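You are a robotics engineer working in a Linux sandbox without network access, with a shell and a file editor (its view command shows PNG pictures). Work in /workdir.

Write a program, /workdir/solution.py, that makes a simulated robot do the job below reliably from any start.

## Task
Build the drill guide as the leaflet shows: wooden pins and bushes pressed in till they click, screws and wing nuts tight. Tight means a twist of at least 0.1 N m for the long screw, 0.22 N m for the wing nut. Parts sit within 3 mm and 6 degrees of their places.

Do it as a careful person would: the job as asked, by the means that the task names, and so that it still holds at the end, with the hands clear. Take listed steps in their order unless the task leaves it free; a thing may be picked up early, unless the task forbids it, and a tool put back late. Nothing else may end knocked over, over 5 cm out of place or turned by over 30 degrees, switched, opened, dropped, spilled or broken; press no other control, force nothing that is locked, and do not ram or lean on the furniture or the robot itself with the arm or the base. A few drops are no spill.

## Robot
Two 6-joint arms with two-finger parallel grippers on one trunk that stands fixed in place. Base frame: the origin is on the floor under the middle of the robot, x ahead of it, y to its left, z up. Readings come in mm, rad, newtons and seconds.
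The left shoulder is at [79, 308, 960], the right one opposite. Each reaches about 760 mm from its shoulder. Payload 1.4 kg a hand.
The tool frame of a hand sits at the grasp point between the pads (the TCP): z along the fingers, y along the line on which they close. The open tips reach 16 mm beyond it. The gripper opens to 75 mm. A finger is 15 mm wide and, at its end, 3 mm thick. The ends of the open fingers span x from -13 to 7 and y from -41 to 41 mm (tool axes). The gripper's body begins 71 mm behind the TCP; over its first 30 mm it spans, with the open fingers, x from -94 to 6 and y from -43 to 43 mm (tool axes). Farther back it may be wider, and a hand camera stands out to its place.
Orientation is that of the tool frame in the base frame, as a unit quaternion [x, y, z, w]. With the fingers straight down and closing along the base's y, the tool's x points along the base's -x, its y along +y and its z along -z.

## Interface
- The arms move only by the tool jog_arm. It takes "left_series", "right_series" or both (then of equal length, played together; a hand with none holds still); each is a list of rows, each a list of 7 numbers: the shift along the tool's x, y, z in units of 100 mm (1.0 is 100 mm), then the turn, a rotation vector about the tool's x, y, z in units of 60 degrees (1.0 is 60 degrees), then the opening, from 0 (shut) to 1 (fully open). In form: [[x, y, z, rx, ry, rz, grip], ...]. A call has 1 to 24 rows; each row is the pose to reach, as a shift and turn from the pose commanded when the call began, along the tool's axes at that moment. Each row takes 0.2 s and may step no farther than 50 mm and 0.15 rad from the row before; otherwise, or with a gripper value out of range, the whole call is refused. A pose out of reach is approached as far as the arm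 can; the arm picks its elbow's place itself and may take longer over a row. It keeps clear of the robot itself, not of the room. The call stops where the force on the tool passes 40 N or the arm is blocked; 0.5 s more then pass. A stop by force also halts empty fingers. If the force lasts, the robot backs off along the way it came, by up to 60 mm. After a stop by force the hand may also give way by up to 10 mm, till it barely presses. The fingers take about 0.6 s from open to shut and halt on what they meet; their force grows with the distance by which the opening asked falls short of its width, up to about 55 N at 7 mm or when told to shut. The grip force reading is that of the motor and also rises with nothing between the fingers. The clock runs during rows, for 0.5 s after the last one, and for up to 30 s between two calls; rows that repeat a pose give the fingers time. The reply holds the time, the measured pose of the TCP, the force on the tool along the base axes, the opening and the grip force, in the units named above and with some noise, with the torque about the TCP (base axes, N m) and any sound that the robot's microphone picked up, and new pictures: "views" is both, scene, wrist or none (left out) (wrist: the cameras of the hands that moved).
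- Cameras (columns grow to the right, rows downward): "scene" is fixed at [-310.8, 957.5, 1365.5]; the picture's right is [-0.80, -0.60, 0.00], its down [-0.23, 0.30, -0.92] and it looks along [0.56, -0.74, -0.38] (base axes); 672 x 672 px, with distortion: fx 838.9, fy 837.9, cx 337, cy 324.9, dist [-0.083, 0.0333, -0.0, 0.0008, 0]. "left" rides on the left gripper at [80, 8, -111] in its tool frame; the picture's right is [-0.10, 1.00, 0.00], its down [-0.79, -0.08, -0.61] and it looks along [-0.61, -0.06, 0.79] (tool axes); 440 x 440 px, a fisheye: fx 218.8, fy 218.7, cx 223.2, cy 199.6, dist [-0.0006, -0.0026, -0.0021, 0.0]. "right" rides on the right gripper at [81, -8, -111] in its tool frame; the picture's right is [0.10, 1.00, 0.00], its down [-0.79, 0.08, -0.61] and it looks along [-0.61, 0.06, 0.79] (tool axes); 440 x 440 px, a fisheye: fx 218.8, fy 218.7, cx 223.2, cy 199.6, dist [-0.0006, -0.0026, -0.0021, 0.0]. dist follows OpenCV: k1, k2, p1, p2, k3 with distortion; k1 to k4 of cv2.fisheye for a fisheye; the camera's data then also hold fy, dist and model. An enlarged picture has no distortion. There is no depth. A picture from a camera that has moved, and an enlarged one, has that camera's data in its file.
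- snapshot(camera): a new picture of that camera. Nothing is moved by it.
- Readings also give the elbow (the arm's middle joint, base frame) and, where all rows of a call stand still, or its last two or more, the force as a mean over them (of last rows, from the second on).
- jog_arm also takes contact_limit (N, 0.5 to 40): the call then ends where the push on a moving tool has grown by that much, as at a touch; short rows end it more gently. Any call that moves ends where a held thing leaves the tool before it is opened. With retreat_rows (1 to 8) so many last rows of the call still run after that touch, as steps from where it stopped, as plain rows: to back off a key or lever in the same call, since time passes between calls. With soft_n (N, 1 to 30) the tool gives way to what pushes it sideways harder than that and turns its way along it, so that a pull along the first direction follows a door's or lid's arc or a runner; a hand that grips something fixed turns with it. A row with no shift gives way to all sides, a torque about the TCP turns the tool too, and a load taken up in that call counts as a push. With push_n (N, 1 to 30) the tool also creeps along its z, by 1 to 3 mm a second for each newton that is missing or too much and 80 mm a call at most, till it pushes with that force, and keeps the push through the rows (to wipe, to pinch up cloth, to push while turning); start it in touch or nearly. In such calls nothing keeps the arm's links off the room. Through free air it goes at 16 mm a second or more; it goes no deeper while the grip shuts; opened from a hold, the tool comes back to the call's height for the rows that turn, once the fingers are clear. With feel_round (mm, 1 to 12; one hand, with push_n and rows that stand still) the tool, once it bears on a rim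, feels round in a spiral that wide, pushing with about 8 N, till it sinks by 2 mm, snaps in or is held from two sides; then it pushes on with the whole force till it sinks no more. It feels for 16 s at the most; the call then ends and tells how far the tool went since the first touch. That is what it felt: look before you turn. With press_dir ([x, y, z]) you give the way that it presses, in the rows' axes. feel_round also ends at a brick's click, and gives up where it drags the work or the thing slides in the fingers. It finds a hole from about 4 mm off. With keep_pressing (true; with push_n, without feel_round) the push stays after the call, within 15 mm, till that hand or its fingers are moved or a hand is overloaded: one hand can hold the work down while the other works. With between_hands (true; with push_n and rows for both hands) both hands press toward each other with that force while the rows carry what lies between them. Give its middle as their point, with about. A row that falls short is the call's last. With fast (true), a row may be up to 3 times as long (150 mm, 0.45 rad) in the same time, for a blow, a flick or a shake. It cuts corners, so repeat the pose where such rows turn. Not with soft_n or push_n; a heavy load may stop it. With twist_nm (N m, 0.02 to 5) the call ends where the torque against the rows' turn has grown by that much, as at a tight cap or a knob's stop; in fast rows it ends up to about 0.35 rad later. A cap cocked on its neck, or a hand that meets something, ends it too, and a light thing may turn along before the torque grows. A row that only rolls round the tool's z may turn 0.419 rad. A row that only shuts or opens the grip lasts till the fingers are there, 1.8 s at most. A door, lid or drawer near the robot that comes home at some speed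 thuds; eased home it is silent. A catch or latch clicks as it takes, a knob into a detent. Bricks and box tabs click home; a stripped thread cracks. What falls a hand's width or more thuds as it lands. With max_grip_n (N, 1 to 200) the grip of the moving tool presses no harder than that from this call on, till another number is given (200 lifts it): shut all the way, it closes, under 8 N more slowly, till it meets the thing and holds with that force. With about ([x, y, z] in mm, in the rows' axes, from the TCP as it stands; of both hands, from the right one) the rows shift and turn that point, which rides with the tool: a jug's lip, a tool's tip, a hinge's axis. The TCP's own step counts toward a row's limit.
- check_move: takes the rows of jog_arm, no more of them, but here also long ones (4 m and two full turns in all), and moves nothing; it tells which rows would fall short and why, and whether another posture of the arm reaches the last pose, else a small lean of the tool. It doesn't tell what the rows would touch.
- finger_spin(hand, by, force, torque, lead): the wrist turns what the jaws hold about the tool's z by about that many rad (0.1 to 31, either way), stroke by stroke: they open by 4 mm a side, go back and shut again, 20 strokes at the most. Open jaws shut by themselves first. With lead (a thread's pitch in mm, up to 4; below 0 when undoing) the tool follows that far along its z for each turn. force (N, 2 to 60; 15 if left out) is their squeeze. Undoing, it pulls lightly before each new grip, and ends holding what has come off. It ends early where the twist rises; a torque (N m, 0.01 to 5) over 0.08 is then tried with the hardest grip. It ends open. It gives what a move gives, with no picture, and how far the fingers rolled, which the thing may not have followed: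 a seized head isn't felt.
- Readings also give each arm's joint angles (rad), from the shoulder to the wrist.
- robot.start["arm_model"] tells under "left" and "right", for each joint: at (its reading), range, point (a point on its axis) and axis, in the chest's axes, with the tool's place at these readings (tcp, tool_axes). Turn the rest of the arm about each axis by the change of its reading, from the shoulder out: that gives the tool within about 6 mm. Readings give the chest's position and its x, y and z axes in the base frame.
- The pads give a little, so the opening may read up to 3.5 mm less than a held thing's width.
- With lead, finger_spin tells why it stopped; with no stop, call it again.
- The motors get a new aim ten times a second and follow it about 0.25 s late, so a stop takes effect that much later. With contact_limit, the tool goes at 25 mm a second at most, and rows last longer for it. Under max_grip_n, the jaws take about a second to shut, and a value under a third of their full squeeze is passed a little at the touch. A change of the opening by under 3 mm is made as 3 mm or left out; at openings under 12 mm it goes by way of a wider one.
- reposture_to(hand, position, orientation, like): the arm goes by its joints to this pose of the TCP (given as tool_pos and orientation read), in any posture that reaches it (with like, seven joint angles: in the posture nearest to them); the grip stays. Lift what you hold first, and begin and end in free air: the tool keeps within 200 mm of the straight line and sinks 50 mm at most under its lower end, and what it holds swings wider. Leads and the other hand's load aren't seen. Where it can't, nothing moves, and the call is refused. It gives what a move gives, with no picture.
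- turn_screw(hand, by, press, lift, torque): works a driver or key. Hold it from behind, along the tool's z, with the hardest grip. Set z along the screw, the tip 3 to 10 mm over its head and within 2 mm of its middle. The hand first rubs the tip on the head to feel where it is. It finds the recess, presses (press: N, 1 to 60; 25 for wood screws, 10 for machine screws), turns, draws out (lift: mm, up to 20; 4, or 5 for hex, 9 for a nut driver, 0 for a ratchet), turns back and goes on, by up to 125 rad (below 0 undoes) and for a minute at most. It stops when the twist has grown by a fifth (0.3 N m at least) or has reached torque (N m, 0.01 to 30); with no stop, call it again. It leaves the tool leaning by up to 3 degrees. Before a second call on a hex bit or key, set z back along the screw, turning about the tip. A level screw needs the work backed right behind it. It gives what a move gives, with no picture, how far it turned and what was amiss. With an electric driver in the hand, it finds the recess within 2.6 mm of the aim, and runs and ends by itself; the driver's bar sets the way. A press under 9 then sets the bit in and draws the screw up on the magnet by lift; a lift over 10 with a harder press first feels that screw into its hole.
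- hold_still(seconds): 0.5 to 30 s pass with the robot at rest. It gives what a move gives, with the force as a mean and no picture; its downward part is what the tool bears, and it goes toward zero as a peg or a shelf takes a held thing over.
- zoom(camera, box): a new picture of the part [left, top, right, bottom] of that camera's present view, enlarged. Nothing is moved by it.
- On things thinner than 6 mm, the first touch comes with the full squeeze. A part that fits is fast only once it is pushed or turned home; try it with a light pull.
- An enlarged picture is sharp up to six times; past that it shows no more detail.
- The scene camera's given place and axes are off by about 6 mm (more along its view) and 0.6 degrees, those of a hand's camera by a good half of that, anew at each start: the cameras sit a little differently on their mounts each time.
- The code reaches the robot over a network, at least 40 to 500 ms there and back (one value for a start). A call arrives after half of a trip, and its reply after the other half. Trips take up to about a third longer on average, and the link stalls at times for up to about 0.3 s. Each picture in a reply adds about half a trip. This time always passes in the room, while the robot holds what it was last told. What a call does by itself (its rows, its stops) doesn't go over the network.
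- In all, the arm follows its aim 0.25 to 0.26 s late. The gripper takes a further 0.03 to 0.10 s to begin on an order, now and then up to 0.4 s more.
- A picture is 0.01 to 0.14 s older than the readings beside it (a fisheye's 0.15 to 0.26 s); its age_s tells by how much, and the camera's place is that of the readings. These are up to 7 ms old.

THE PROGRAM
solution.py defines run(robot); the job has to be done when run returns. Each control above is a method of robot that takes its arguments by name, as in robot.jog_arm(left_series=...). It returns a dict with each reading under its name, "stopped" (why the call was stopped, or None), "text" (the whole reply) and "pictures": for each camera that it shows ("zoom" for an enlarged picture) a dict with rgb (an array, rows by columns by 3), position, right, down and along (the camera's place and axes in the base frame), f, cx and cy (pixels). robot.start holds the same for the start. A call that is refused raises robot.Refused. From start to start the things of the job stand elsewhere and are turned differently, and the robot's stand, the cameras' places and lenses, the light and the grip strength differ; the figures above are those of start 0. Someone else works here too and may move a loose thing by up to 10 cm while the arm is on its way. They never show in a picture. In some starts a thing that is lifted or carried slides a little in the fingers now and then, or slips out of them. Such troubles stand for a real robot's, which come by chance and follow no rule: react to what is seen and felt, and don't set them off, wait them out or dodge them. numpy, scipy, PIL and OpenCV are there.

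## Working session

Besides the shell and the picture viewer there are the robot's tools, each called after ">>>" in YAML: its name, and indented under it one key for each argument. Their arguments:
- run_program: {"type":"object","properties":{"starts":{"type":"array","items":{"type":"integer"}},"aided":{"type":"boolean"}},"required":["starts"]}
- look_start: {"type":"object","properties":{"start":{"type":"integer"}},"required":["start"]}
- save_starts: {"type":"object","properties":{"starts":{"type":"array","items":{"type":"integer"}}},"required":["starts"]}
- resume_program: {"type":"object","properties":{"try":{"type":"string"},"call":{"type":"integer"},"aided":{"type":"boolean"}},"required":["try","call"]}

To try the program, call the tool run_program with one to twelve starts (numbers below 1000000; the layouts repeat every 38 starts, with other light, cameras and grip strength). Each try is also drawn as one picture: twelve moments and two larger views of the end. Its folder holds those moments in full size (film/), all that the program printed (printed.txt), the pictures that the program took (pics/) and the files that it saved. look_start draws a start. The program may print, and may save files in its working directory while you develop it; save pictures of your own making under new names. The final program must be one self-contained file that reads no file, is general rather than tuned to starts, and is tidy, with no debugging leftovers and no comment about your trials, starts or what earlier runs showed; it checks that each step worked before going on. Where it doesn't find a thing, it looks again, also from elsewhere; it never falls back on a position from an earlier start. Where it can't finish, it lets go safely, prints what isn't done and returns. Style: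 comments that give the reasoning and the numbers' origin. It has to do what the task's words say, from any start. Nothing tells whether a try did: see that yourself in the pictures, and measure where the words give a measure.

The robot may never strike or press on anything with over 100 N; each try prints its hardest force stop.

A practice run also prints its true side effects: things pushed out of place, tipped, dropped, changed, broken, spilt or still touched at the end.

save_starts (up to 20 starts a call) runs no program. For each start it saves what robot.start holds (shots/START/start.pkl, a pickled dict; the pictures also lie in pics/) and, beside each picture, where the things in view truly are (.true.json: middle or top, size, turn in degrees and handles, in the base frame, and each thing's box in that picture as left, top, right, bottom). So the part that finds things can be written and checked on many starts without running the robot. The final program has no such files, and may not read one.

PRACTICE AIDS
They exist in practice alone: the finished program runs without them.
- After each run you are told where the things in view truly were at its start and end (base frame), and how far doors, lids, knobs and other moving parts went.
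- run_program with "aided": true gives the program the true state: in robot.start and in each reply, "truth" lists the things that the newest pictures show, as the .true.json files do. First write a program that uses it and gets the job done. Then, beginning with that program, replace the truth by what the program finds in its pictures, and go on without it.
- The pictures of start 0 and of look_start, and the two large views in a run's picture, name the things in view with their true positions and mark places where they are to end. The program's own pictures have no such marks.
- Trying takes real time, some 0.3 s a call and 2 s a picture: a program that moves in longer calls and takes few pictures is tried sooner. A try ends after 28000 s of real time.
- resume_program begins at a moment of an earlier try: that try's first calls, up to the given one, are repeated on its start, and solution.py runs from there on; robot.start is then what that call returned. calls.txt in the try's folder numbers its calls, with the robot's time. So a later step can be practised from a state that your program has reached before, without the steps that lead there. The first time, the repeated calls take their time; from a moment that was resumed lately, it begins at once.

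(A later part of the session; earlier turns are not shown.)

```bash
cd /workdir && cat src/10_geometry.py src/20_bench.py src/30_arm.py
```

```text
"""Builds the drill guide of the leaflet with two soft arms and their hand cameras."""
import copy
import functools
import itertools

import cv2
import numpy as np
from scipy.ndimage import binary_fill_holes, map_coordinates, median_filter
from scipy.optimize import least_squares
from scipy.spatial import ConvexHull
from scipy.spatial.transform import Rotation

# ======================================================================================
# Poses: 4 x 4 matrices in mm
# ======================================================================================

X, Y, Z = np.eye(3)


class Trouble(Exception):
    """A step did not work out; the text says what was seen or felt."""


class NoWay(Trouble):
    """A hand cannot get to a pose without meeting something."""


class Lost(Trouble):
    """A part is not where it is thought to be."""

    def __init__(self, thing, how):
        super().__init__(f"the {thing.kind} {how}")
        thing.lost = True


def note(*what):  # DEV
    pass  # DEV


def unit(v):
    return v / np.maximum(np.linalg.norm(v, axis=-1, keepdims=True), 1e-12)


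def turn(vector):
    return cv2.Rodrigues(np.array(vector, float))[0]


def turn_vector(axes):
    return Rotation.from_matrix(axes[:3, :3]).as_rotvec()


def pose(position=(0, 0, 0), axes=np.eye(3)):
    T = np.eye(4)
    T[:3, :3], T[:3, 3] = axes, position
    return T


def flat_pose(x, y, z, yaw=0.0):
    return pose((x, y, z), turn(Z * yaw))


def inverse(T):
    """A true inverse: with the transpose, rounding errors would triple at each update of a pose."""
    return np.linalg.inv(T)


def place(T, points):
    return np.asarray(points, float) @ T[:3, :3].T + T[:3, 3]


def shifted(T, shift):
    return pose(T[:3, 3] + shift, T[:3, :3])


def swung(T, centre, vector):
    """T turned by a rotation vector about a point."""
    R = turn(vector)
    return pose(centre + R @ (T[:3, 3] - centre), R @ T[:3, :3])


def blend(A, B, share):
    rotation = turn(turn_vector(A[:3, :3].T @ B[:3, :3]) * share)
    return pose(A[:3, 3] + share * (B[:3, 3] - A[:3, 3]), A[:3, :3] @ rotation)


def gap(A, B):
    """Distance in mm and angle in rad between two poses."""
    cosine = (np.trace(A[:3, :3].T @ B[:3, :3]) - 1) / 2
    return np.linalg.norm(A[:3, 3] - B[:3, 3]), np.arccos(np.clip(cosine, -1, 1))


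def heading(v):
    return np.arctan2(v[1], v[0])


def hand_axes(yaw, lean):
    """Tool axes with the fingers down, leant away from the camera, then turned (degrees)."""
    return turn(Z * np.radians(yaw)) @ turn(-Y * np.radians(lean)) @ np.diag([-1.0, 1.0, -1.0])


# ======================================================================================
# Solids: unions of convex pieces, with the edges that a camera would see
# ======================================================================================

def circle(radius, z, x=0.0, y=0.0, count=32):
    a = np.arange(count) * 2 * np.pi / count
    return np.c_[x + radius * np.cos(a), y + radius * np.sin(a), np.full(count, float(z))]


def lathe(*profile, x=0.0, y=0.0):
    """Corners of a turned piece, from (diameter, height) pairs."""
    return np.vstack([circle(diameter / 2, z, x, y) for diameter, z in profile])


def block(xs, ys, zs):
    return np.array(list(itertools.product(xs, ys, zs)), float)


def faces_of(corners):
    return np.unique(ConvexHull(corners).equations.round(6), axis=0)


def skin(corners, spacing):
    """Points spread over the surface of a convex piece."""
    points = []
    for a, b, c in corners[ConvexHull(corners).simplices]:
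        count = int(np.ceil(max(np.linalg.norm([b - a, c - a, c - b], axis=1)) / (spacing / 2)))
        points += [a + (b - a) * i / count + (c - a) * j / count
                   for i in range(count + 1) for j in range(count + 1 - i)]
    points = np.vstack([corners, points])
    return np.vstack([corners, points[np.unique((points / spacing).round(), axis=0, return_index=True)[1]]])


def screened(points, eye, pieces, slack=0.15):
    """Which points a convex piece (given by its faces) hides from the eye.

    The way from such a point to the eye has come in by all back faces before it leaves by a front one.
    """
    hidden, points = np.zeros(len(points), bool), np.vstack([points.T, np.ones(len(points))])
    for faces in pieces:
        end = faces[:, :3] @ eye + faces[:, 3] + slack
        front = faces[end > 0] @ points + slack
        behind = np.nonzero((front < 0).all(0))[0]
        if len(behind):
            front, back = front[:, behind], np.maximum(faces[end <= 0] @ points[:, behind] + slack, 1e-9)
            enter = (back / (back - end[end <= 0, None])).max(0, initial=0)
            hidden[behind[enter < (front / (front - end[end > 0, None])).min(0, initial=1)]] = True
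    return hidden


class Solid:
    """A shape. Holes are drawn on it as rings (x, y, z, diameter, +1 on top or -1 below)."""

    def __init__(self, pieces, rings=(), spacing=1.2):
        self.parts, self.corners = pieces, np.vstack(pieces)
        self.skin = np.vstack([skin(piece, 4 * spacing) for piece in pieces])
        self.pieces = [faces_of(piece) for piece in pieces]
        self.low, self.high = self.corners.min(0), self.corners.max(0)
        self.middle = (self.low + self.high) / 2
        self.radius = np.linalg.norm(self.corners - self.middle, axis=1).max()
        edges = []
        for piece in pieces:
            hull = ConvexHull(piece)
            for i, k in itertools.product(range(len(hull.simplices)), range(3)):
                j = hull.neighbors[i, k]
                first, second = hull.equations[[i, j], :3]
                if i < j and first @ second < 0.9999:
                    a, b = piece[np.delete(hull.simplices[i], k)]
                    edges.append((a, b, first, second, first @ second < 0.8))
        for x, y, z, diameter, side in rings:
            rim = circle(diameter / 2, z, x, y, 20)
            edges += [(a, b, Z * side, Z * side, True) for a, b in zip(rim, np.roll(rim, 1, 0))]
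        rows = []
        for a, b, first, second, sharp in edges:
            count = int(np.ceil(np.linalg.norm(b - a) / spacing))
            rows += [np.r_[a + (b - a) * (i + 0.5) / count, unit(b - a), first, second, sharp]
                     for i in range(count)]
        self.samples = np.array(rows)

    @staticmethod
    def joined(members):
        """Several (solid, pose) pairs as one shape to look for."""
        whole = copy.copy(SOLIDS["washer"])
        whole.pieces = [faces @ inverse(T) for solid, T in members for faces in solid.pieces]
        whole.samples = np.vstack([np.c_[place(T, solid.samples[:, :3]),
                                         (solid.samples[:, 3:12].reshape(-1, 3, 3) @ T[:3, :3].T).reshape(-1, 9),
                                         solid.samples[:, 12]] for solid, T in members])
        return whole

    def edges(self, eye):
        """Points and directions on the outline and on the sharp edges that face the eye."""
        point, along, first, second = np.split(self.samples[:, :12], 4, axis=1)
        facing = [((eye - point) * normal).sum(1) > 0 for normal in (first, second)]
        seen = (facing[0] ^ facing[1]) | (facing[0] & (self.samples[:, 12] > 0))
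        point, along = point[seen], along[seen]
        seen = ~screened(point, eye, self.pieces) if len(self.pieces) > 1 else slice(None)
        return point[seen], along[seen]


# ======================================================================================
# The bench and its parts, measured from pictures
# ======================================================================================
# All places are in the bench's frame, which is tied to the wooden racks that are fixed on
# the mat: x away from the robot, y to its left, z up from the floor. Where each arm stands
# in this frame is part of its calibration.

MAT = 742.0
TABLE = 730.0
MAT_X, MAT_Y = (320.0, 860.0), (-562.0, 338.0)

# Holes as (x, y, z, diameter), in the frame of what they are drilled in.
RACK_HOLES = np.array([(405, 168 + 40 * i, 756, 13) for i in range(4)]
                      + [(460, 188 + 40 * i, 756, 13) for i in range(3)]
                      + [(525, 162, 758, 6), (525, 204, 758, 6)], float)
BOARD_HOLES = np.array([(40, y, 21, d) for y, d in ((-80, 6), (-48, 10), (48, 10), (80, 6))], float)
PLATE_HOLES = np.array([(-13, 32 * i, 12, 12.2) for i in range(-3, 4)]
                       + [(10, y, 12, d) for y, d in ((-80, 6.8), (-48, 10.6), (48, 10.6), (80, 6.8))]
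                       + [(11, 0, 12, 8.6)], float)
FENCE_HOLES = np.array([(0, y, 20, d) for y, d in ((-80, 6.6), (-48, 10.6), (48, 10.6), (80, 6.6))], float)


def rings(holes):
    return [(*hole, 1) for hole in holes]


# Each part has its origin in the middle of its lowest face, and z pointing up as built in.
WING = ((6.3, 1.7), (11.5, 3.7), (19.2, 13.9), (19.2, 19.8), (12.7, 20.9), (6.7, 11.4))  # (radius, height)
BUSH = [lathe((9, 0), (11.5, 1), (11.5, 11)), lathe((18, 11), (18, 21))]
SOLIDS = {
    "board": Solid([block((-65, 65), (-180, 180), (3, 21))]
                   + [lathe((8, 21), (8, 49.2), (6.4, 50), y=y) for y in (-155, 155)], rings(BOARD_HOLES), 2.5),
    "fence": Solid([block((-15, 15), (-180, 180), (0, 20))], rings(FENCE_HOLES), 2.5),
    "plate": Solid([block((-25, 25), (-114, 114), (0, 12))], rings(PLATE_HOLES), 2.5),
    "pin": Solid([lathe((7.5, 0), (10, 2), (10, 42), (7.5, 44))]),
    "screw": Solid([lathe((5, 0), (6, 0.8), (6, 38)), lathe((11, 38), (11, 40.5), (9, 42))]),
    "blue bush": Solid(BUSH, [(0, 0, 21, 5.7, 1), (0, 0, 0, 5.7, -1)]),
    "red bush": Solid(BUSH, [(0, 0, 21, 7.7, 1), (0, 0, 0, 7.7, -1)]),
    "stop block": Solid([block((-24.5, 24.5), (-18, 18), (0, 20))], [(0, 0, 20, 9.8, 1), (0, 0, 0, 9.8, -1)]),
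    "washer": Solid([lathe((24, 0), (24, 2))], [(0, 0, 2, 8.4, 1)]),
    "wing nut": Solid([lathe((15.8, 0), (15.8, 10.5))]
                      + [np.array([(x, side * r, z) for r, z in WING for x in (-1.9, 1.9)]) for side in (-1, 1)],
                      [(0, 0, 10.5, 8.6, 1), (0, 0, 0, 8.6, -1)]),
    "index pin": Solid([lathe((6, 0), (7.7, 1.5), (7.7, 11)), lathe((12, 11), (12, 25.5)),
                        lathe((20, 25.5), (20, 36.8), (14, 41))]),
}

WEIGHTS = {"fence": 1.5, "plate": 3.0}  # N; the other parts are too light to make the arm sag

WASHER_PLACES = [(475, -362, 752), (475, -422, 752)]
HOLDERS = {"pin": [(525, 246, MAT), (525, 288, MAT)], "washer": WASHER_PLACES}  # in a rack and on pegs
SUPPORTS = [block((312, 1000), (-570, 1200), (690, TABLE)), block(MAT_X, MAT_Y, (TABLE, MAT))]
RACKS = [block((391, 419), (148, 308), (MAT, 756)), block((446, 474), (168, 288), (MAT, 756)),
         block((511, 539), (100, 308), (MAT, 758))]
FURNITURE = RACKS + [
    *[lathe((14, MAT), (14, z), x=x, y=y) for x, y, z in WASHER_PLACES],  # the washers' pegs
    *[lathe((7, z), (7, z + 8), x=x, y=y) for x, y, z in WASHER_PLACES],
    block((625, 685), (118, 318), (MAT, 812)),  # the tool stand and its two drivers, which turn at a touch
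    lathe((44, 812), (44, 955), x=655, y=178),
    lathe((68, 812), (68, 1005), x=655, y=260),
    np.vstack([block((665, 900), (-325, 100), (MAT,)), block((770, 900), (-325, 100), (1030,))]),  # the leaflet
    block((560, 657), (343, 454), (TABLE, 752)),  # the tray and the other kit behind it
    block((680, 900), (330, 480), (TABLE, 900)),
    block((-200, 1000), (-800, -595), (0, 1500)),  # the wall
]
RACK_SHAPES = Solid(RACKS, spacing=10)
BENCH = Solid(RACKS + [block(MAT_X, MAT_Y, (TABLE, MAT))] + [lathe((24, z), (24, z + 2), x=x, y=y) for x, y, z in WASHER_PLACES],
              rings(RACK_HOLES), 4)


# ======================================================================================
# The arms
# ======================================================================================

# Joint ranges and link lengths are those of robot.start["arm_model"], written for the six
# joints that move: base yaw, shoulder, elbow, wrist pitch, wrist yaw, roll.
JOINT_LOW = np.array([-2.5, -1.536, -1.536, -1.536, -1.536, -2.059])
JOINT_HIGH = np.array([2.5, 2.059, 1.483, 1.536, 1.536, 2.059])
JOINT_AXES = np.array([Z, Y, Y, Y, Z, X])
LINKS = np.array([(20, 0, 0), (0, 0, 264), (245, 0, 60), (74, 0, 0), (0, 0, 0), (166.3, 0, -44)], float)
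TOOL_AXES = np.array([[0, 0, 1.0], [0, 1, 0], [-1, 0, 0]])
STIFFNESS = np.array([72, 72, 72, 9, 8, 10.0])  # N m per rad, from pressing on the mat
FLEX = 0.25  # mm per N: by so much the readings go on down when the tool is held up
LINK_MASSES = np.array([0, 1.4, 1.0, 0.45, 0.4, 0.7])  # kg, rough: they only shape the sag


def chain(q):
    """The frame of each link at its joint, and last the tool's pose, from the arm's foot."""
    frames, R, p = [], np.eye(3), np.zeros(3)
    for angle, axis, link in zip(q, JOINT_AXES, LINKS):
        R = R @ turn(axis * angle)
        frames.append(pose(p, R))
        p = p + R @ link
    return frames + [pose(p, R @ TOOL_AXES)]


def joints_for(T):
    """Joint angles for a tool pose (or a stack of them), elbow up. Out of reach, the arm is stretched."""
    wrist = T[..., :3, 3] - 166.3 * T[..., :3, 2] - 44 * T[..., :3, 0]
    yaw = np.arctan2(wrist[..., 1], wrist[..., 0])
    cos, sin = np.cos(yaw)[..., None], np.sin(yaw)[..., None]
    outward, sideways = cos * T[..., 0, :3] + sin * T[..., 1, :3], cos * T[..., 1, :3] - sin * T[..., 0, :3]
    side, roll = np.arcsin(np.clip(sideways[..., 2], -1, 1)), np.arctan2(sideways[..., 0], sideways[..., 1])
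    pitch = np.arctan2(-T[..., 2, 2], outward[..., 2])
    out, up = np.hypot(wrist[..., 0], wrist[..., 1]) - 20 - 74 * np.cos(pitch), wrist[..., 2] + 74 * np.sin(pitch)
    upper, fore = 264, np.hypot(245, 60)
    bend = np.arccos(np.clip((out ** 2 + up ** 2 - upper ** 2 - fore ** 2) / (2 * upper * fore), -1, 1))
    shoulder = np.arctan2(out, up) - np.arctan2(fore * np.sin(bend), upper + fore * np.cos(bend))
    elbow = bend - np.arctan2(245, 60)
    return np.stack([yaw, shoulder, elbow, pitch - shoulder - elbow, side, roll], -1)


def weight_torques(q):
    """What the arm's own weight puts on each joint, N m."""
    frames = chain(q)
    origins = np.array([frame[:3, 3] for frame in frames]) / 1000
    weights = np.outer(LINK_MASSES, -9.81 * Z)
    moments = np.cross((origins[:-1] + origins[1:]) / 2, weights)
    about_joints = np.cumsum(moments[::-1], 0)[::-1] - np.cross(origins[:-1], np.cumsum(weights[::-1], 0)[::-1])
    return np.array([frame[:3, :3] @ axis @ m for frame, axis, m in zip(frames, JOINT_AXES, about_joints)])


def levers(q):
    """How far (m) the fingertips move for one rad of each joint."""
    frames = chain(q)
    tip = place(frames[-1], 12 * Z)
    return np.array([np.cross(frame[:3, :3] @ axis, tip - frame[:3, 3]) for frame, axis in zip(frames, JOINT_AXES)]) / 1000


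USUAL_TORQUES = weight_torques([0, 0.7, -0.2, 0.9, 0, 0])  # at work over the mat


def off_shelf(x, z):
    """The distance from the shelf that the arms stand on: it ends 90 mm ahead of their feet and 90 mm under them."""
    return np.hypot(np.maximum(x - 90, 0), np.maximum(z + 90, 0))


def finger_pieces(opening):
    """The two fingers as convex pieces in the tool's frame: a blunt tip, a wedge and a long heel.

    The tips end at 16 mm, but are felt to touch about 1 mm sooner.
    """
    sections = [(17, -5, 3), (-11, -30, 7.5), (-35, -54, 17), (-48, -96, 22), (-71, -96, 28)]  # z, back edge, thickness
    return [np.vstack([block((back, 6.5), side * (opening / 2 + np.array([0, thick])), (z,))
                       for z, back, thick in piece])
            for side in (-1, 1) for piece in (sections[:2], sections[1:3], sections[2:])]


HAND_PIECES = [block((-96, 8), (-45, 45), (-88, -66)), block((-74, -14), (-30, 30), (-205, -88))]
CAMERA_PIECES = [np.array([(x, y, z) for x, z in ((82, -137), (99, -124), (87, -106), (70, -119)) for y in (-22, 22)], float),
                 block((-14, 72), (-14, 14), (-128, -116))]

# An arm's errors: its foot's place (3), joint zeros (6), sag per N m (6), the camera's seat
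# (3 + 3) and the foot's tilt (2). The spreads follow the figures given for the robot.
ERROR_SPREAD = np.r_[150, 150, 3, [0.02] * 6, 1e-5, 0.0015, 0.0015, 0.008, 0.008, 1e-5,
                     [3.5] * 3, [0.007] * 3, [0.012] * 2]


class Arm:
    """One arm. Its methods take and give true poses in the bench's frame."""

    def __init__(self, robot, name, latest):
        self.robot, self.name, self.latest = robot, name, latest
        self.side = 1 if name == "left" else -1
        self.foot = np.array([60.0, 300.0 * self.side, 960.0])
        self.errors = np.zeros(len(ERROR_SPREAD))
        self.lens = {key: value for key, value in robot.start["pictures"][name].items() if key != "rgb"}
        self.mount = inverse(self.read_pose()) @ shifted(camera_pose(self.lens), -self.foot)
        self.mat_colour = np.zeros(3)  # as this hand's camera renders it
        self.opening, self.aim = 75.0, self.read_pose()
        self.held, self.hold = None, None  # what the fingers hold, and its pose in the tool's frame
        self.span, self.taken_from = 0.0, None  # the opening with which it was taken, and how it lay
        self.free = 0.0  # the upward force that is read with nothing borne
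        self.heard = ""  # the sounds that came with this arm's moves
        self.barred = []  # poses that it has failed to get to in the present step

    # ---- between readings and truth

    def read(self, what):
        return self.latest[f"{self.name}_{what}"]

    def read_pose(self):
        axes = Rotation.from_quat(self.read("orientation")).as_matrix()
        return pose(np.array(self.read("tool_pos")) - self.foot, axes)

    def base(self):
        return self.foot + self.errors[:3]

    def stand(self, errors):
        return pose(self.foot + errors[:3], turn((*errors[21:23], 0)))

    def flange(self, q, torques, errors):
        return self.stand(errors) @ chain(q + errors[3:9] + errors[9:15] * torques)[-1]

    def seat(self, errors):
        return pose(errors[15:18], turn(errors[18:21]))

    def true_pose(self, reading):
        q = joints_for(reading)
        return self.flange(q, weight_torques(q), self.errors)

    def joints(self, T):
        """The joint readings at which the tool truly is at T."""
        q = joints_for(inverse(self.stand(self.errors)) @ T) - self.errors[3:9]
        return q - self.errors[9:15] * weight_torques(q)

    def pose(self):
        return self.true_pose(self.read_pose())

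    def eye(self):
        """The camera's true pose in the tool's frame."""
        return self.mount @ self.seat(self.errors)

    def width(self):
        return self.read("gripper_width")

    def slack(self, T):
        """How far (rad) the joints stay from their limits and from a straight elbow at T.

        The wrist also has to keep off the robot's shelf and the other arm at rest; 150 mm count as 1 rad.
        """
        q = joints_for(inverse(self.stand(self.errors)) @ T)
        read = q - self.errors[3:9] - self.errors[9:15] * USUAL_TORQUES
        straight = np.minimum(q[..., 2], read[..., 2]) + np.arctan2(245, 60) - 0.25
        x, y, z = np.moveaxis(T[..., :3, 3] - 166.3 * T[..., :3, 2] - 44 * T[..., :3, 0] - self.base(), -1, 0)
        room = np.minimum(off_shelf(x, z), np.hypot(np.maximum(x - 311, 0), np.maximum(self.side * (y - 35) + 590, 0)))
        return np.min([np.minimum(read - JOINT_LOW, JOINT_HIGH - read).min(-1), straight, (room - 50) / 150], 0)

    def is_barred(self, T):
        return any(distance < 40 and angle < 0.2 for distance, angle in (gap(T, other) for other in self.barred))

    def off_body(self, T):
        """The room (mm) that is left at T between the hand and the robot's own shelf and feet.

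        check_move shows that it keeps the camera's middle 40 mm from them, and the hand, with the
        fingers wide open, 20 mm. The camera keeps 50 mm higher still, or the shelf would block its view.
        """
        x, y, z = place(self.aim_for(T), np.vstack([self.mount[:3, 3], HAND_PIECES[0], *finger_pieces(75)])).T
        z[0] -= 50
        room = np.minimum(off_shelf(x, z), np.hypot(x, y) - 50)
        return min(room[0] - 40, room[1:].min() - 20)

    # ---- moving

    def call(self, control, **arguments):
        reply = getattr(self.robot, control)(**arguments)
        self.latest.update(reply)
        self.heard += f"{reply.get('heard') or ''} "
        if reply.get("heard"):  # DEV
            note("HEARD", reply["heard"])  # DEV
        if self.held and self.opening == 0 and abs(self.width() - self.span) > 2.5:
            self.span = self.width()
            self.anchor()
            raise Lost(self.held, "has slipped in the fingers" if self.span > 1.5 else "has slipped out of the fingers")
        return reply

    def jog(self, rows, **options):
        return self.call("jog_arm", **{f"{self.name}_series": rows}, **options)

    def send(self, aims, **options):
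        """Runs through aims, given as the poses that would be read. Returns why it stopped early, if it did."""
        path = [self.aim]
        for aim in aims:
            distance, angle = gap(path[-1], aim)
            count = int(np.ceil(max(distance / 48, angle / 0.146) / (3 if options.get("fast") else 1)))
            path += [blend(path[-1], aim, i / count) for i in range(1, count)] + [aim]
        for first in range(1, len(path), 24):
            steps = inverse(self.aim) @ path[first:first + 24]
            reply = self.jog([[*(T[:3, 3] / 100).tolist(), *(turn_vector(T) / np.radians(60)).tolist(),
                               self.opening / 75] for T in steps], **options)
            if reply["stopped"] or "out of reach" in reply["text"]:
                self.anchor()
                return reply["stopped"] or "a pose was out of reach"
            self.aim = path[first + len(steps) - 1]
        return None

    def anchor(self):
        """Makes the present pose the commanded one, where that is no longer known."""
        self.call("reposture_to", hand=self.name, position=self.read("tool_pos"),
                  orientation=self.read("orientation"), like=self.read("joint angles"))
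        self.aim = self.read_pose()

    def aim_for(self, T, push=0.0):
        """What to aim at for the tool to be at T and to push down there (N)."""
        q = self.joints(T)
        return chain(q - levers(q) @ Z * push / STIFFNESS)[-1]

    def line(self, goal, step=20.0, swing=0.12):
        start = self.pose()
        distance, angle = gap(start, goal)
        count = int(np.ceil(max(distance / step, angle / swing, 1)))
        return [blend(start, goal, (i + 1) / count) for i in range(count)]

    def follow(self, poses, wait=2, **options):
        """Runs through poses, bearing what is held. The rows of waiting let the arm come to rest."""
        weight = WEIGHTS.get(self.held.kind, 0) if self.held else 0
        aims = [self.aim_for(T, -weight) for T in poses]
        return self.send(aims + aims[-1:] * wait, **options)

    def aim_moved(self, shift, push=0.0):
        """The aim moved on by a shift (mm) and by more downward push (N).

        Sideways shifts go mostly to the soft wrist joints: the friction of shoulder and elbow
        would swallow them, and in touch they then change the downward push least.
        """
        arms = levers(joints_for(self.read_pose()))
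        yields = arms / STIFFNESS[:, None]
        force = np.linalg.solve(arms.T @ yields, np.multiply(shift, (1, 1, 0)) / 1000) - push * Z
        return chain(joints_for(shifted(self.aim, Z * shift[2])) + yields @ force)[-1]

    def nudge(self, shift=(0, 0, 0), push=0.0, rows=1, wait=2):
        goal = self.aim_moved(shift, push)
        return self.send([blend(self.aim, goal, min((i + 1) / rows, 1)) for i in range(rows + wait)])

    def wiggle(self, *radii):
        """Circles the aim round its place. In touch that is a sideways force of 1 N for 4 mm."""
        return self.send([self.aim_moved(point) for radius in radii for point in circle(radius, 0, count=6)] + [self.aim] * 2)

    def trim(self, goal, across=0.6, up=1.5, tries=5):
        """Takes out the few mm by which friction and sag leave the tool off a pose."""
        for _ in range(tries):
            miss = goal[:3, 3] - self.pose()[:3, 3]
            off = np.array([np.hypot(*miss[:2]) > across] * 2 + [abs(miss[2]) > up])
            if not off.any() or self.nudge(np.clip(miss * off * 0.9, -6, 6)):
                break

    def rise(self, height):
        """Straight up, slowly, as the fingers or the part may still be between things. Friction swallows the first 5 mm."""
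        steps = [shifted(self.pose(), Z * dz) for dz in np.arange(height + 5, 1, -4.0)[::-1]]
        self.follow([T for T in steps if self.slack(T) > 0] or [self.pose()])

    def relax(self):
        """Takes the push off, so that the arm does not spring when it lets go, but stays in touch."""
        load = self.bearing() - self.free
        if load > 2:
            rest, rows = shifted(self.read_pose(), Z * FLEX * (load - 1)), int(load / 4) + 2
            self.send([blend(self.aim, rest, min((i + 1) / rows, 1)) for i in range(rows + 1)])

    def bearing(self):
        """The upward force on the tool. It is good to about 1 N; the sideways ones are not."""
        return self.read("contact_force")[2]

    def twist(self):
        """The torque (N m) of the roll joint. Its lag behind the aim tells that better than the reading."""
        return STIFFNESS[5] * turn_vector(inverse(self.read_pose()) @ self.aim)[2]

    def grip(self, opening, **options):
        """Moves the fingers alone and returns the opening that they reach."""
        self.opening = float(np.clip(opening, 0, 75))
        self.jog([[0.0] * 6 + [self.opening / 75]] * 3, **options)
        return self.width()

    # ---- looking

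    def snapshot(self):
        return View(self, self.robot.snapshot(camera=self.name)["pictures"][self.name])

    def close_up(self, points, margin=6.0):
        """An enlarged picture that holds the given points, with a margin in mm."""
        local = place(inverse(self.pose() @ self.eye()), np.atleast_2d(points))
        pixels = project(self.lens, local)
        half = np.ptp(pixels, axis=0).max() / 2 + margin * self.lens["f"] / np.linalg.norm(local, axis=1).min()
        half = np.clip(half, 37, 150)  # a box of 74 px is the sixfold enlargement
        centre = np.clip((pixels.min(0) + pixels.max(0)) / 2, half, 439 - half)
        box = np.r_[centre - half, centre + half].tolist()
        return View(self, self.robot.zoom(camera=self.name, box=box)["pictures"]["zoom"])
```

```bash
cd /workdir && cat src/50_cell.py src/65_grasps.py
```

```text
# ======================================================================================
# Keeping clear of things
# ======================================================================================

def with_margins(*groups):
    """Rows of (x, y, z, margin, side): side tells which finger a point moves with."""
    return np.vstack([np.c_[points, np.full(len(points), margin), np.full(len(points), side)]
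                      for points, margin, side in groups])


# The farther from the fingertips, the less exactly a point's place is known.
SHUT = finger_pieces(0)
HAND_SKIN = with_margins((skin(SHUT[0], 3), 0, -1), (skin(SHUT[3], 3), 0, 1),
                         *[(skin(SHUT[i], 7), margin, side) for i, margin, side in ((1, 1.5, -1), (2, 4, -1), (4, 1.5, 1), (5, 4, 1))],
                         *[(skin(piece, 11), 5, 0) for piece in HAND_PIECES + CAMERA_PIECES])
FINGER_SKIN = HAND_SKIN[HAND_SKIN[:, 4] != 0]
BODY_SKIN = np.vstack([skin(piece, 45) for piece in (HAND_PIECES[0], CAMERA_PIECES[0])])
WRIST_SKIN = with_margins((skin(block((-40, 112), (-38, 38), (-40, 88)), 16), 10, 0))  # on the wrist pitch link


def finger_points(opening):
    return FINGER_SKIN[:, :3] + np.outer(FINGER_SKIN[:, 4], Y * opening / 2)


class Thing:
    """A loose part: what kind it is, where it lies and, once it is built in, its seat."""

    def __init__(self, kind, T):
        self.kind, self.solid, self.pose, self.seat = kind, SOLIDS[kind], T, None
        self.lost = False  # then the pose is only a guess
        self.clicked, self.fast = False, False
        self.failures = 0  # tries that came to nothing since it was last put down elsewhere

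    @property
    def middle(self):
        return place(self.pose, self.solid.middle)

    @property
    def pieces(self):
        return [place(self.pose, corners) for corners in self.solid.parts]


class Obstacles:
    """Convex pieces standing on the bench."""

    FIXED = [(faces_of(piece), piece) for piece in SUPPORTS + FURNITURE]

    def __init__(self, things, fixed=True, caution=1.0):
        self.caution = caution
        self.pieces = self.FIXED * fixed + [(faces @ inverse(thing.pose), place(thing.pose, corners)) for thing in things
                                            for faces, corners in zip(thing.solid.pieces, thing.solid.parts)]
        self.low, self.high = (np.reshape([bound(corners, 0) for _, corners in self.pieces], (-1, 3)) for bound in (np.min, np.max))

    def heights(self):
        """A map of the tops, with a cell for 2 mm, that starts at x = 0 and y = -800."""
        heights = np.zeros((500, 800), np.float32)
        for i in np.argsort(self.high[:, 2]):
            cells = np.int32(self.pieces[i][1][:, 1::-1] / 2 + (400, 0))
            cv2.fillConvexPoly(heights, cv2.convexHull(cells), self.high[i, 2])
        return heights

    def under_body(self, tools):
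        """A quick test, for a stack of tool poses, that nothing reaches up to the hand's body."""
        x, y, z = np.moveaxis(tools[:, :3, :3] @ BODY_SKIN.T + tools[:, :3, 3:], 1, 0)
        return (z > self.heights[np.clip(x // 2, 0, 499).astype(int), np.clip(y // 2 + 400, 0, 799).astype(int)] + 3).all(1)

    def clearance(self, points, margins=0.0, enough=12.0):
        """The least room that the points have beyond their margins, counted up to `enough`."""
        margins = np.broadcast_to(margins, len(points))
        reach = enough + margins.max()
        across = np.ascontiguousarray(points.T)
        low, high = self.low[:, :, None] - reach, self.high[:, :, None] + reach
        for i in np.nonzero(((low[..., 0] < across.max(1)) & (high[..., 0] > across.min(1))).all(1))[0]:
            near, faces = ((across > low[i]) & (across < high[i])).all(0), self.pieces[i][0]
            if near.any():
                enough = min(enough, ((faces[:, :3] @ across[:, near] + faces[:, 3:]).max(0) - margins[near]).min())
        return enough

    def around(self, arm, T, opening, load=None):
        """The room round a hand at T, and round the points (tool frame) of what it carries."""
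        points = HAND_SKIN[:, :3] + np.outer(HAND_SKIN[:, 4], Y * opening / 2)
        wrist = shifted(chain(joints_for(shifted(T, -arm.base())))[3], arm.base())
        room = min(self.clearance(place(T, points), self.caution * HAND_SKIN[:, 3]),
                   self.clearance(place(wrist, WRIST_SKIN[:, :3]), self.caution * WRIST_SKIN[:, 3]))
        if T[0, 3] - arm.base()[0] < 345:
            room = min(room, arm.off_body(T) - 3)
        return room if load is None else min(room, self.clearance(place(T, load)))


class Cell:
    """The two arms and all that is known of the bench."""

    def __init__(self, robot):
        latest = dict(robot.start)
        self.left, self.right = self.arms = [Arm(robot, name, latest) for name in ("left", "right")]
        self.things = []
        self.lane = []  # convex pieces: the board's way, which is to be kept free
        self.caution = 1.0  # the share of the margins round the hands that is kept; less where they leave no way

    def all(self, kind):
        return [thing for thing in self.things if thing.kind == kind]

    @property
    def board(self):
        return self.all("board")[0]

    def loose(self):
        """The small parts that are not built in."""
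        return [thing for thing in self.things if not thing.seat and thing.kind not in SLABS]

    def on_board(self):
        """The board, what is built onto it and what lies on it."""
        def rides(thing):
            local = place(inverse(self.board.pose), thing.middle)
            return thing.seat or (abs(local[:2]) < self.board.solid.high[:2]).all() and local[2] > 21

        return [thing for thing in self.things if thing is self.board or rides(thing)]

    def move(self, thing, T):
        """Takes up a new pose of a thing. If it is part of the work, all of the work goes with it."""
        change = T @ inverse(thing.pose)
        for other in self.on_board() if thing is self.board or thing.seat else [thing]:
            other.pose = change @ other.pose

    def obstacles(self, *without):
        held = [arm.held for arm in self.arms]
        return Obstacles([thing for thing in self.things if thing not in held + list(without)], caution=self.caution)

    def other(self, arm):
        return self.right if arm is self.left else self.left

    def home(self, arm):
        """Up and to its own side, where the arm is out of the other one's way."""
        return pose(arm.base() + (215, 40 * arm.side + 35, 20), hand_axes(0, 0))

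    def park(self, arm):
        if gap(arm.pose(), self.home(arm))[0] > 25:
            self.travel(arm, self.home(arm), alone=False)

    def route(self, arm, start, goal):
        """Poses from start to goal: up, across by the joints, and down; as low as is free.

        Returns the roomiest way that was tried, and by how much (mm) its room falls short.
        """
        obstacles = self.obstacles()
        load = arm.held and place(arm.hold, arm.held.solid.skin)

        def room(T):
            return obstacles.around(arm, T, arm.opening, load) if arm.slack(T) > 0 else -50

        def raised(T, height, pull):
            """Far out it has to be drawn in to get up, and close to the robot pushed out."""
            inward = unit((arm.base() - T[:3, 3]) * (1, 1, 0))
            return shifted(T, Z * max(height - T[2, 3], 0) + inward * pull * (1 if T[0, 3] > arm.errors[0] + 380 else -0.6))

        def straight(A, B):
            count = int(np.ceil(gap(A, B)[0] / 15))
            return [blend(A, B, (i + 1) / count) for i in range(count)]

        least = [min(6, room(T) - 0.5) for T in (start, goal)]
        lowest, best = min(start[2, 3], goal[2, 3]), (None, np.inf)
        for rise, pull in sorted(itertools.product((0, 25, 50, 80, 120, 170, 230), (0, 25, 60, 120)), key=sum):
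            up, down = (raised(T, lowest + rise, pull) for T in (start, goal))
            a, b = arm.joints(up), arm.joints(down)
            count = int(np.ceil(max(abs(b - a) @ (500, 500, 400, 220, 170, 45) / 45, abs(b - a).sum() / 0.17, 1)))
            across = [arm.true_pose(chain(a + (b - a) * (i + 1) / count)[-1]) for i in range(count)]
            legs = straight(start, up), across, straight(down, goal)
            needs, lack = (least[0], 6 if count > 2 else min(least), least[1]), 0.0
            for T, need in ((T, need) for leg, need in zip(legs, needs) for T in leg):
                lack = max(lack, need - room(T))
                if lack >= best[1]:
                    break
            else:
                best = [T for leg in legs for T in leg], lack
            if best[1] == 0:
                break
        return best

    def spread(self, arm, opening):
        """Sets the opening for the next move, once the fingers are clear of what lies between and beside them."""
        obstacles = self.obstacles()
        swept = np.vstack([finger_points(width) for width in np.linspace(arm.opening, opening, 5)])
        for _ in range(3):
            if abs(opening - arm.opening) < 3 or obstacles.clearance(place(arm.pose(), swept)) > 5:
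                break
            arm.rise(8)
        arm.opening = opening

    def travel(self, arm, goal, opening=None, alone=True):
        if alone:
            self.park(self.other(arm))
        if opening is not None:
            self.spread(arm, opening)
        for _ in range(2):
            poses, lack = self.route(arm, arm.pose(), goal)
            if lack > 0:
                there, back = self.route(arm, arm.pose(), self.home(arm)), self.route(arm, self.home(arm), goal)
                if max(there[1], back[1]) < lack:
                    poses, lack = there[0] + back[0], max(there[1], back[1])
            stopped = lack > 4 or arm.follow(poses)
            if not stopped:
                return
        arm.barred.append(goal)
        raise NoWay(f"no free way for the {arm.name} hand") if lack > 4 else Trouble(f"the {arm.name} arm was stopped: {stopped}")

    def viewpoint(self, arm, x, y, z, yaw, lean):
        """The asked pose, or one drawn back and leant forward till it is free and in reach.

        All of the hand stays 20 mm over the studs, the tallest of the things that may not be known yet.
        """
        obstacles = self.obstacles()
        for back in range(0, 200, 15):
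            inward = unit((arm.base() - (x, y, z)) * (1, 1, 0))
            T = pose((x, y, z + back / 4) + back * inward, hand_axes(yaw, lean + back / 8))
            T = shifted(T, Z * max(MAT + 70 - lowest_of_hand(T[None], 75)[0], 0))
            if arm.slack(T) > 0.08 and obstacles.around(arm, T, 75) >= 12 and not arm.is_barred(T):
                return T
        return None


# ======================================================================================
# Choosing grasps
# ======================================================================================

# Where the pads take a part: the height on its axis, the axis along which they close, the
# width there, and how much worse that is than the first choice. A grip from end to end
# cannot set a part upright; it serves to fetch one that lies awkwardly. A washer that lies
# flat on the mat gets only the very ends of the pads.
BUSH_GRIPS = [(19, Y, 18, 0), (16.5, Y, 18, 0.2), (5, Y, 11.5, 1), (10.5, Z, 21, 3)]
GRIPS = {
    "pin": [(36, Y, 10, 0), (22, Y, 10, 1), (22, Z, 44, 3)],
    "blue bush": BUSH_GRIPS, "red bush": BUSH_GRIPS,
    "index pin": [(31.5, Y, 20, 0), (17, Y, 12, 2), (20.5, Z, 41, 4)],
    "screw": [(26, Y, 6, 0), (20, Y, 6, 0.4), (39.5, Y, 11, 3), (21, Z, 42, 4)],
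    "wing nut": [(16.5, Y, 38.4, 0), (5.75, Z, 11.5, 0)],
    "washer": [(1, Y, 24, 0), (3, Y, 24, 3)],
    "stop block": [(13, Y, 36, 0), (13, X, 49, 0.3)],
    "fence": [(12, X, 30, 0)], "plate": [(7.5, X, 50, 0)],
}
# Where on the pads (x and z of the tool), and how much worse: low parts get only a corner.
PADS = [(0, 10, 0), (0, 12.5, 0.3), (3, 13.5, 0.6), (-2.5, 13.5, 0.6), (4.3, 15, 1.2), (-3.5, 15, 1.2)]
LEANS = np.r_[-39:-27:3, -27:42:6, 42:57:3, 57, 63]
SKEWS = (-35, -18, 18, 35)  # degrees, for a part that no hand gets at squarely
SPINS = np.array([flat_pose(0, 0, 0, angle) for angle in np.radians(np.arange(0, 360, 15))])


def lean_of(T):
    return np.degrees(np.arctan2(-T[..., 2, 0], -T[..., 2, 2]))


def strain(arm, T):
    """How awkward tool poses (a stack) are; infinite where they are out of reach.

    At a lean of 15 degrees the fingertips are straight under the wrist, which suits pushing
    and turning. Near a joint's limit or a straight elbow the arm settles less exactly.
    """
    slack = arm.slack(T)
    cost = ((lean_of(T) - 15) / 30) ** 2 + np.minimum((T[..., 2, 1] / 0.3) ** 2, 3) + 3 * np.maximum(1 - slack / 0.45, 0) ** 2
    return np.where(np.minimum(slack, arm.slack(pose(25 * Z) @ T)) > 0.04, cost, np.inf)


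def fine_strain(arm, T):
    """As strain, for finding a hole: past 28 degrees of lean the camera sees its rim nearly edge on."""
    return 1.5 * strain(arm, T) + np.maximum(lean_of(T) - 28, 0) ** 2 / 40


def turning_strain(arm, T):
    """As fine_strain, for a hand that goes on to turn what it holds clockwise, by half a turn if it can."""
    later = [T.copy() for _ in range(4)]
    for i, turned in enumerate(later):
        turned[..., :3, :3] = turn(-Z * (i + 1) * np.pi / 4) @ T[..., :3, :3]
    return fine_strain(arm, T) + 2.5 * np.logical_or.accumulate([arm.slack(turned) < 0.08 for turned in later]).sum(0)


def ease(arm, points, measure=strain):
    """The least strain with which an arm gets its fingertips to each point."""
    tools = np.array([pose(axes=hand_axes(yaw, lean)) for yaw in range(-90, 91, 30) for lean in range(5, 56, 10)])
    tools = np.tile(tools, (len(points), 1, 1, 1))
    tools[..., :3, 3] = points[:, None] + 25 * Z
    return np.minimum(measure(arm, tools).min(1), 50)


def cramp(obstacles, arm, T, opening):
    """How tight it is round a hand that comes down to T. Its tips may get close to what is below."""
    if arm.is_barred(T) or obstacles.around(arm, T, opening) < 0.2:
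        return np.inf
    room = min(obstacles.around(arm, shifted(T, height * Z), opening) for height in (3, 20))
    return 3 * max(1 - room / 3, 0) ** 2 if room > 0.2 else np.inf


def flips(kind, T):
    """The poses in which a part looks the same as at T, spins of round parts aside."""
    axes = {"stop block": (X, Y, Z), "fence": (Z,), "wing nut": (Z,), "pin": (Y,), "washer": (Y,)}.get(kind, ())
    return [T] + [T @ swung(np.eye(4), SOLIDS[kind].middle, np.pi * axis) for axis in axes]


def nearest_alike(kind, T, other):
    """Of the poses in which a part looks as at T, the one that is turned least from another."""
    if kind not in ROUND:
        return min(flips(kind, T), key=lambda A: gap(A, other)[1])
    T = max(flips(kind, T), key=lambda A: A[:3, 2] @ other[:3, 2])
    mix = T[:3, :2].T @ other[:3, :2]
    return T @ flat_pose(0, 0, 0, np.arctan2(mix[1, 0] - mix[0, 1], mix[0, 0] + mix[1, 1]))


class Places:
    """The poses in which a part may be put down, each with how much worse it is than the best."""

    def __init__(self, cell, thing, poses, costs=0.0, early=0.0, measure=strain, later=lambda i: 0.0):
        """early: the hand may let go that much (mm) before the part is down.

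        later: a further cost of the i-th pose that is too slow to be worked out for all of them.
        """
        self.poses, self.costs, self.later = np.array(poses), np.broadcast_to(costs, len(poses)), functools.cache(later)
        self.obstacles, self.early, self.strain = cell.obstacles(thing), early, measure
        floor = place(self.poses[0], thing.solid.corners)[:, 2].min()
        self.beside = Obstacles([other for other in cell.things if other is not thing and other.kind not in SLABS
                                 and (not other.seat or other.middle[2] > floor)], False)

    def bounds(self, arm, hold):
        """What each costs with this hold at the least, before the room round the hand is looked at."""
        return self.strain(arm, self.tools(hold)) + self.costs

    def tools(self, hold):
        return pose(Z * self.early) @ self.poses @ inverse(hold)

    def best(self, arm, hold, opening):
        """The cost and the pose of the best one for this hold, or infinity and None."""
        tools, best = self.tools(hold), (np.inf, None)
        order = np.nonzero(lowest_of_hand(tools, 0) > MAT - 2)[0]
        costs = np.full(len(tools), np.inf)
        costs[order] = self.strain(arm, tools[order]) + self.costs[order]
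        order = np.argsort(costs)[:min(np.isfinite(costs).sum(), 300)]
        order = (i for i in order[self.obstacles.under_body(tools[order])] if np.isfinite(self.later(i)))
        for i in itertools.islice(order, 20):
            if costs[i] >= best[0]:
                break
            T = tools[i]
            # The fingers may take a part up to 6 mm deeper than planned; their heels then come down on its neighbours.
            snug = self.beside.clearance(place(shifted(T, -6 * Z), finger_points(opening)), enough=2)
            cost = costs[i] + self.later(i) + cramp(self.obstacles, arm, T, opening) + min(2 - snug, 6)
            best = (cost, self.poses[i]) if cost < best[0] else best
        return best


class Grasp:
    """An arm, the pose of its tool and its opening, and the part's pose in the shut fingers."""

    def __init__(self, arm, T, opening, width, hold, cost):
        self.arm, self.pose, self.opening, self.width, self.hold, self.cost = arm, T, opening, width, hold, cost


def closing_frames(kind, T, axis):
    """The part's like poses whose closing axis is near enough to level, each with that axis."""
    frames = flips(kind, T)
    if kind in ROUND and 15 < tilt_of(T) < 165:  # it is the same at any roll
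        frames = [A @ flat_pose(0, 0, 0, np.arctan(A[2, 1] / (A[2, 0] + 1e-9))) for A in frames]
    if kind in ROUND and axis is Y:
        pairs = [(A @ spin, 1) for A in frames for spin in SPINS]
    else:
        pairs = itertools.product(frames, (1, -1))
    return [(A, sign * A[:3, :3] @ axis) for A, sign in pairs if abs(A[2, :3] @ axis) < 0.55]


def candidates(thing, skews):
    """All grasps of a part: tool poses, the part's poses once gripped, widths and costs.

    A skew is an angle by which the closing fingers turn the part on the mat.
    """
    rows = []
    leant = [(pose(axes=turn(-Y * np.radians(lean))) @ pose((-x, 0, -z)), cost) for lean in LEANS for x, z, cost in PADS]
    for (height, axis, width, cost), skew in itertools.product(GRIPS[thing.kind], skews):
        aligned = swung(thing.pose, place(thing.pose, Z * height), Z * np.radians(skew))
        for A, closing in closing_frames(thing.kind, aligned, axis):
            risk, above = abs(skew) / 8, np.eye(4)
            if thing.kind == "wing nut" and axis is Z:
                above = pose(-5 * Z)  # between the wings there is no room for a finger
            elif thing.kind == "wing nut" and tilt_of(A) > 45:
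                # One wing lies on the floor. At half the nut's roll a finger gets there, but it may well roll on.
                closing, risk = unit(closing * (1, 1, 0.5)), risk + 10
            across = unit(np.cross(closing, -Z))
            upright = pose(place(A, Z * height), np.c_[across, closing, np.cross(across, closing)]) @ above
            rows += [(upright @ offset, A, width, cost + worse + risk) for offset, worse in leant]
    return map(np.array, zip(*rows))


def lowest_of_hand(tools, widths, drop=0.0):
    """The height of the hand's lowest point for each tool pose. Its body may hang `drop` over an edge."""
    fingers = (tools[:, 2, :3] @ np.vstack(SHUT).T).min(1) - abs(tools[:, 2, 1]) * widths / 2
    body = (tools[:, 2, :3] @ np.vstack(HAND_PIECES + CAMERA_PIECES).T).min(1) - 5
    return tools[:, 2, 3] + np.minimum(fingers, body + drop)


def choose_grasp(cell, thing, places, skews=(0,)):
    """The best grasp with which a part can be both taken and put in one of the places, or None."""
    obstacles, itself = cell.obstacles(thing), Obstacles([thing], fixed=False)
    alone = Obstacles([Thing(thing.kind, np.eye(4))], fixed=False)
    tools, parts, widths, costs = candidates(thing, skews)
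    floor = floor_at(cell, thing.middle[None], thing)[0]
    costs = np.where((lowest_of_hand(tools, widths, floor - TABLE) > floor) & obstacles.under_body(tools), costs, np.inf)
    # After failures, a changing preference for some heading keeps the same grasp from being tried for ever.
    costs = costs + min(thing.failures, 2) * (1 + tools[:, :2, :2].sum(2) @ circle(0.7, 0, count=5)[2 * thing.failures % 5, :2])
    priors = np.array([costs + strain(arm, tools) for arm in cell.arms])
    best, least, placing = None, np.inf, {}
    for side, i in zip(*np.unravel_index(np.argsort(priors, None), priors.shape)):
        if priors[side, i] >= least:
            break
        arm, T, width, hold = cell.arms[side], tools[i], widths[i], inverse(tools[i]) @ parts[i]
        key = (side, *np.rint(hold[:3] * (20, 20, 20, 1)).flat)
        if key not in placing and alone.clearance(place(inverse(hold), finger_points(width + 1.5))) < 0.3:
            placing[key] = np.inf
        for extra, worse in ((10, 0), (6, 0.5), (22, 0.5), (34, 1)):
            cost, opening = priors[side, i] + worse, min(width + extra, 75)
            if cost + placing.get(key, 0) < least and itself.clearance(place(T, finger_points(opening))) > 2.4:
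                cost += cramp(obstacles, arm, T, opening)
                if cost < least and key not in placing:
                    placing[key] = places.best(arm, hold, width + 6)[0]
                if cost + placing.get(key, 0) < least:
                    least = cost + placing[key]
                    best = Grasp(arm, T, opening, width, hold, least)
    return best
```

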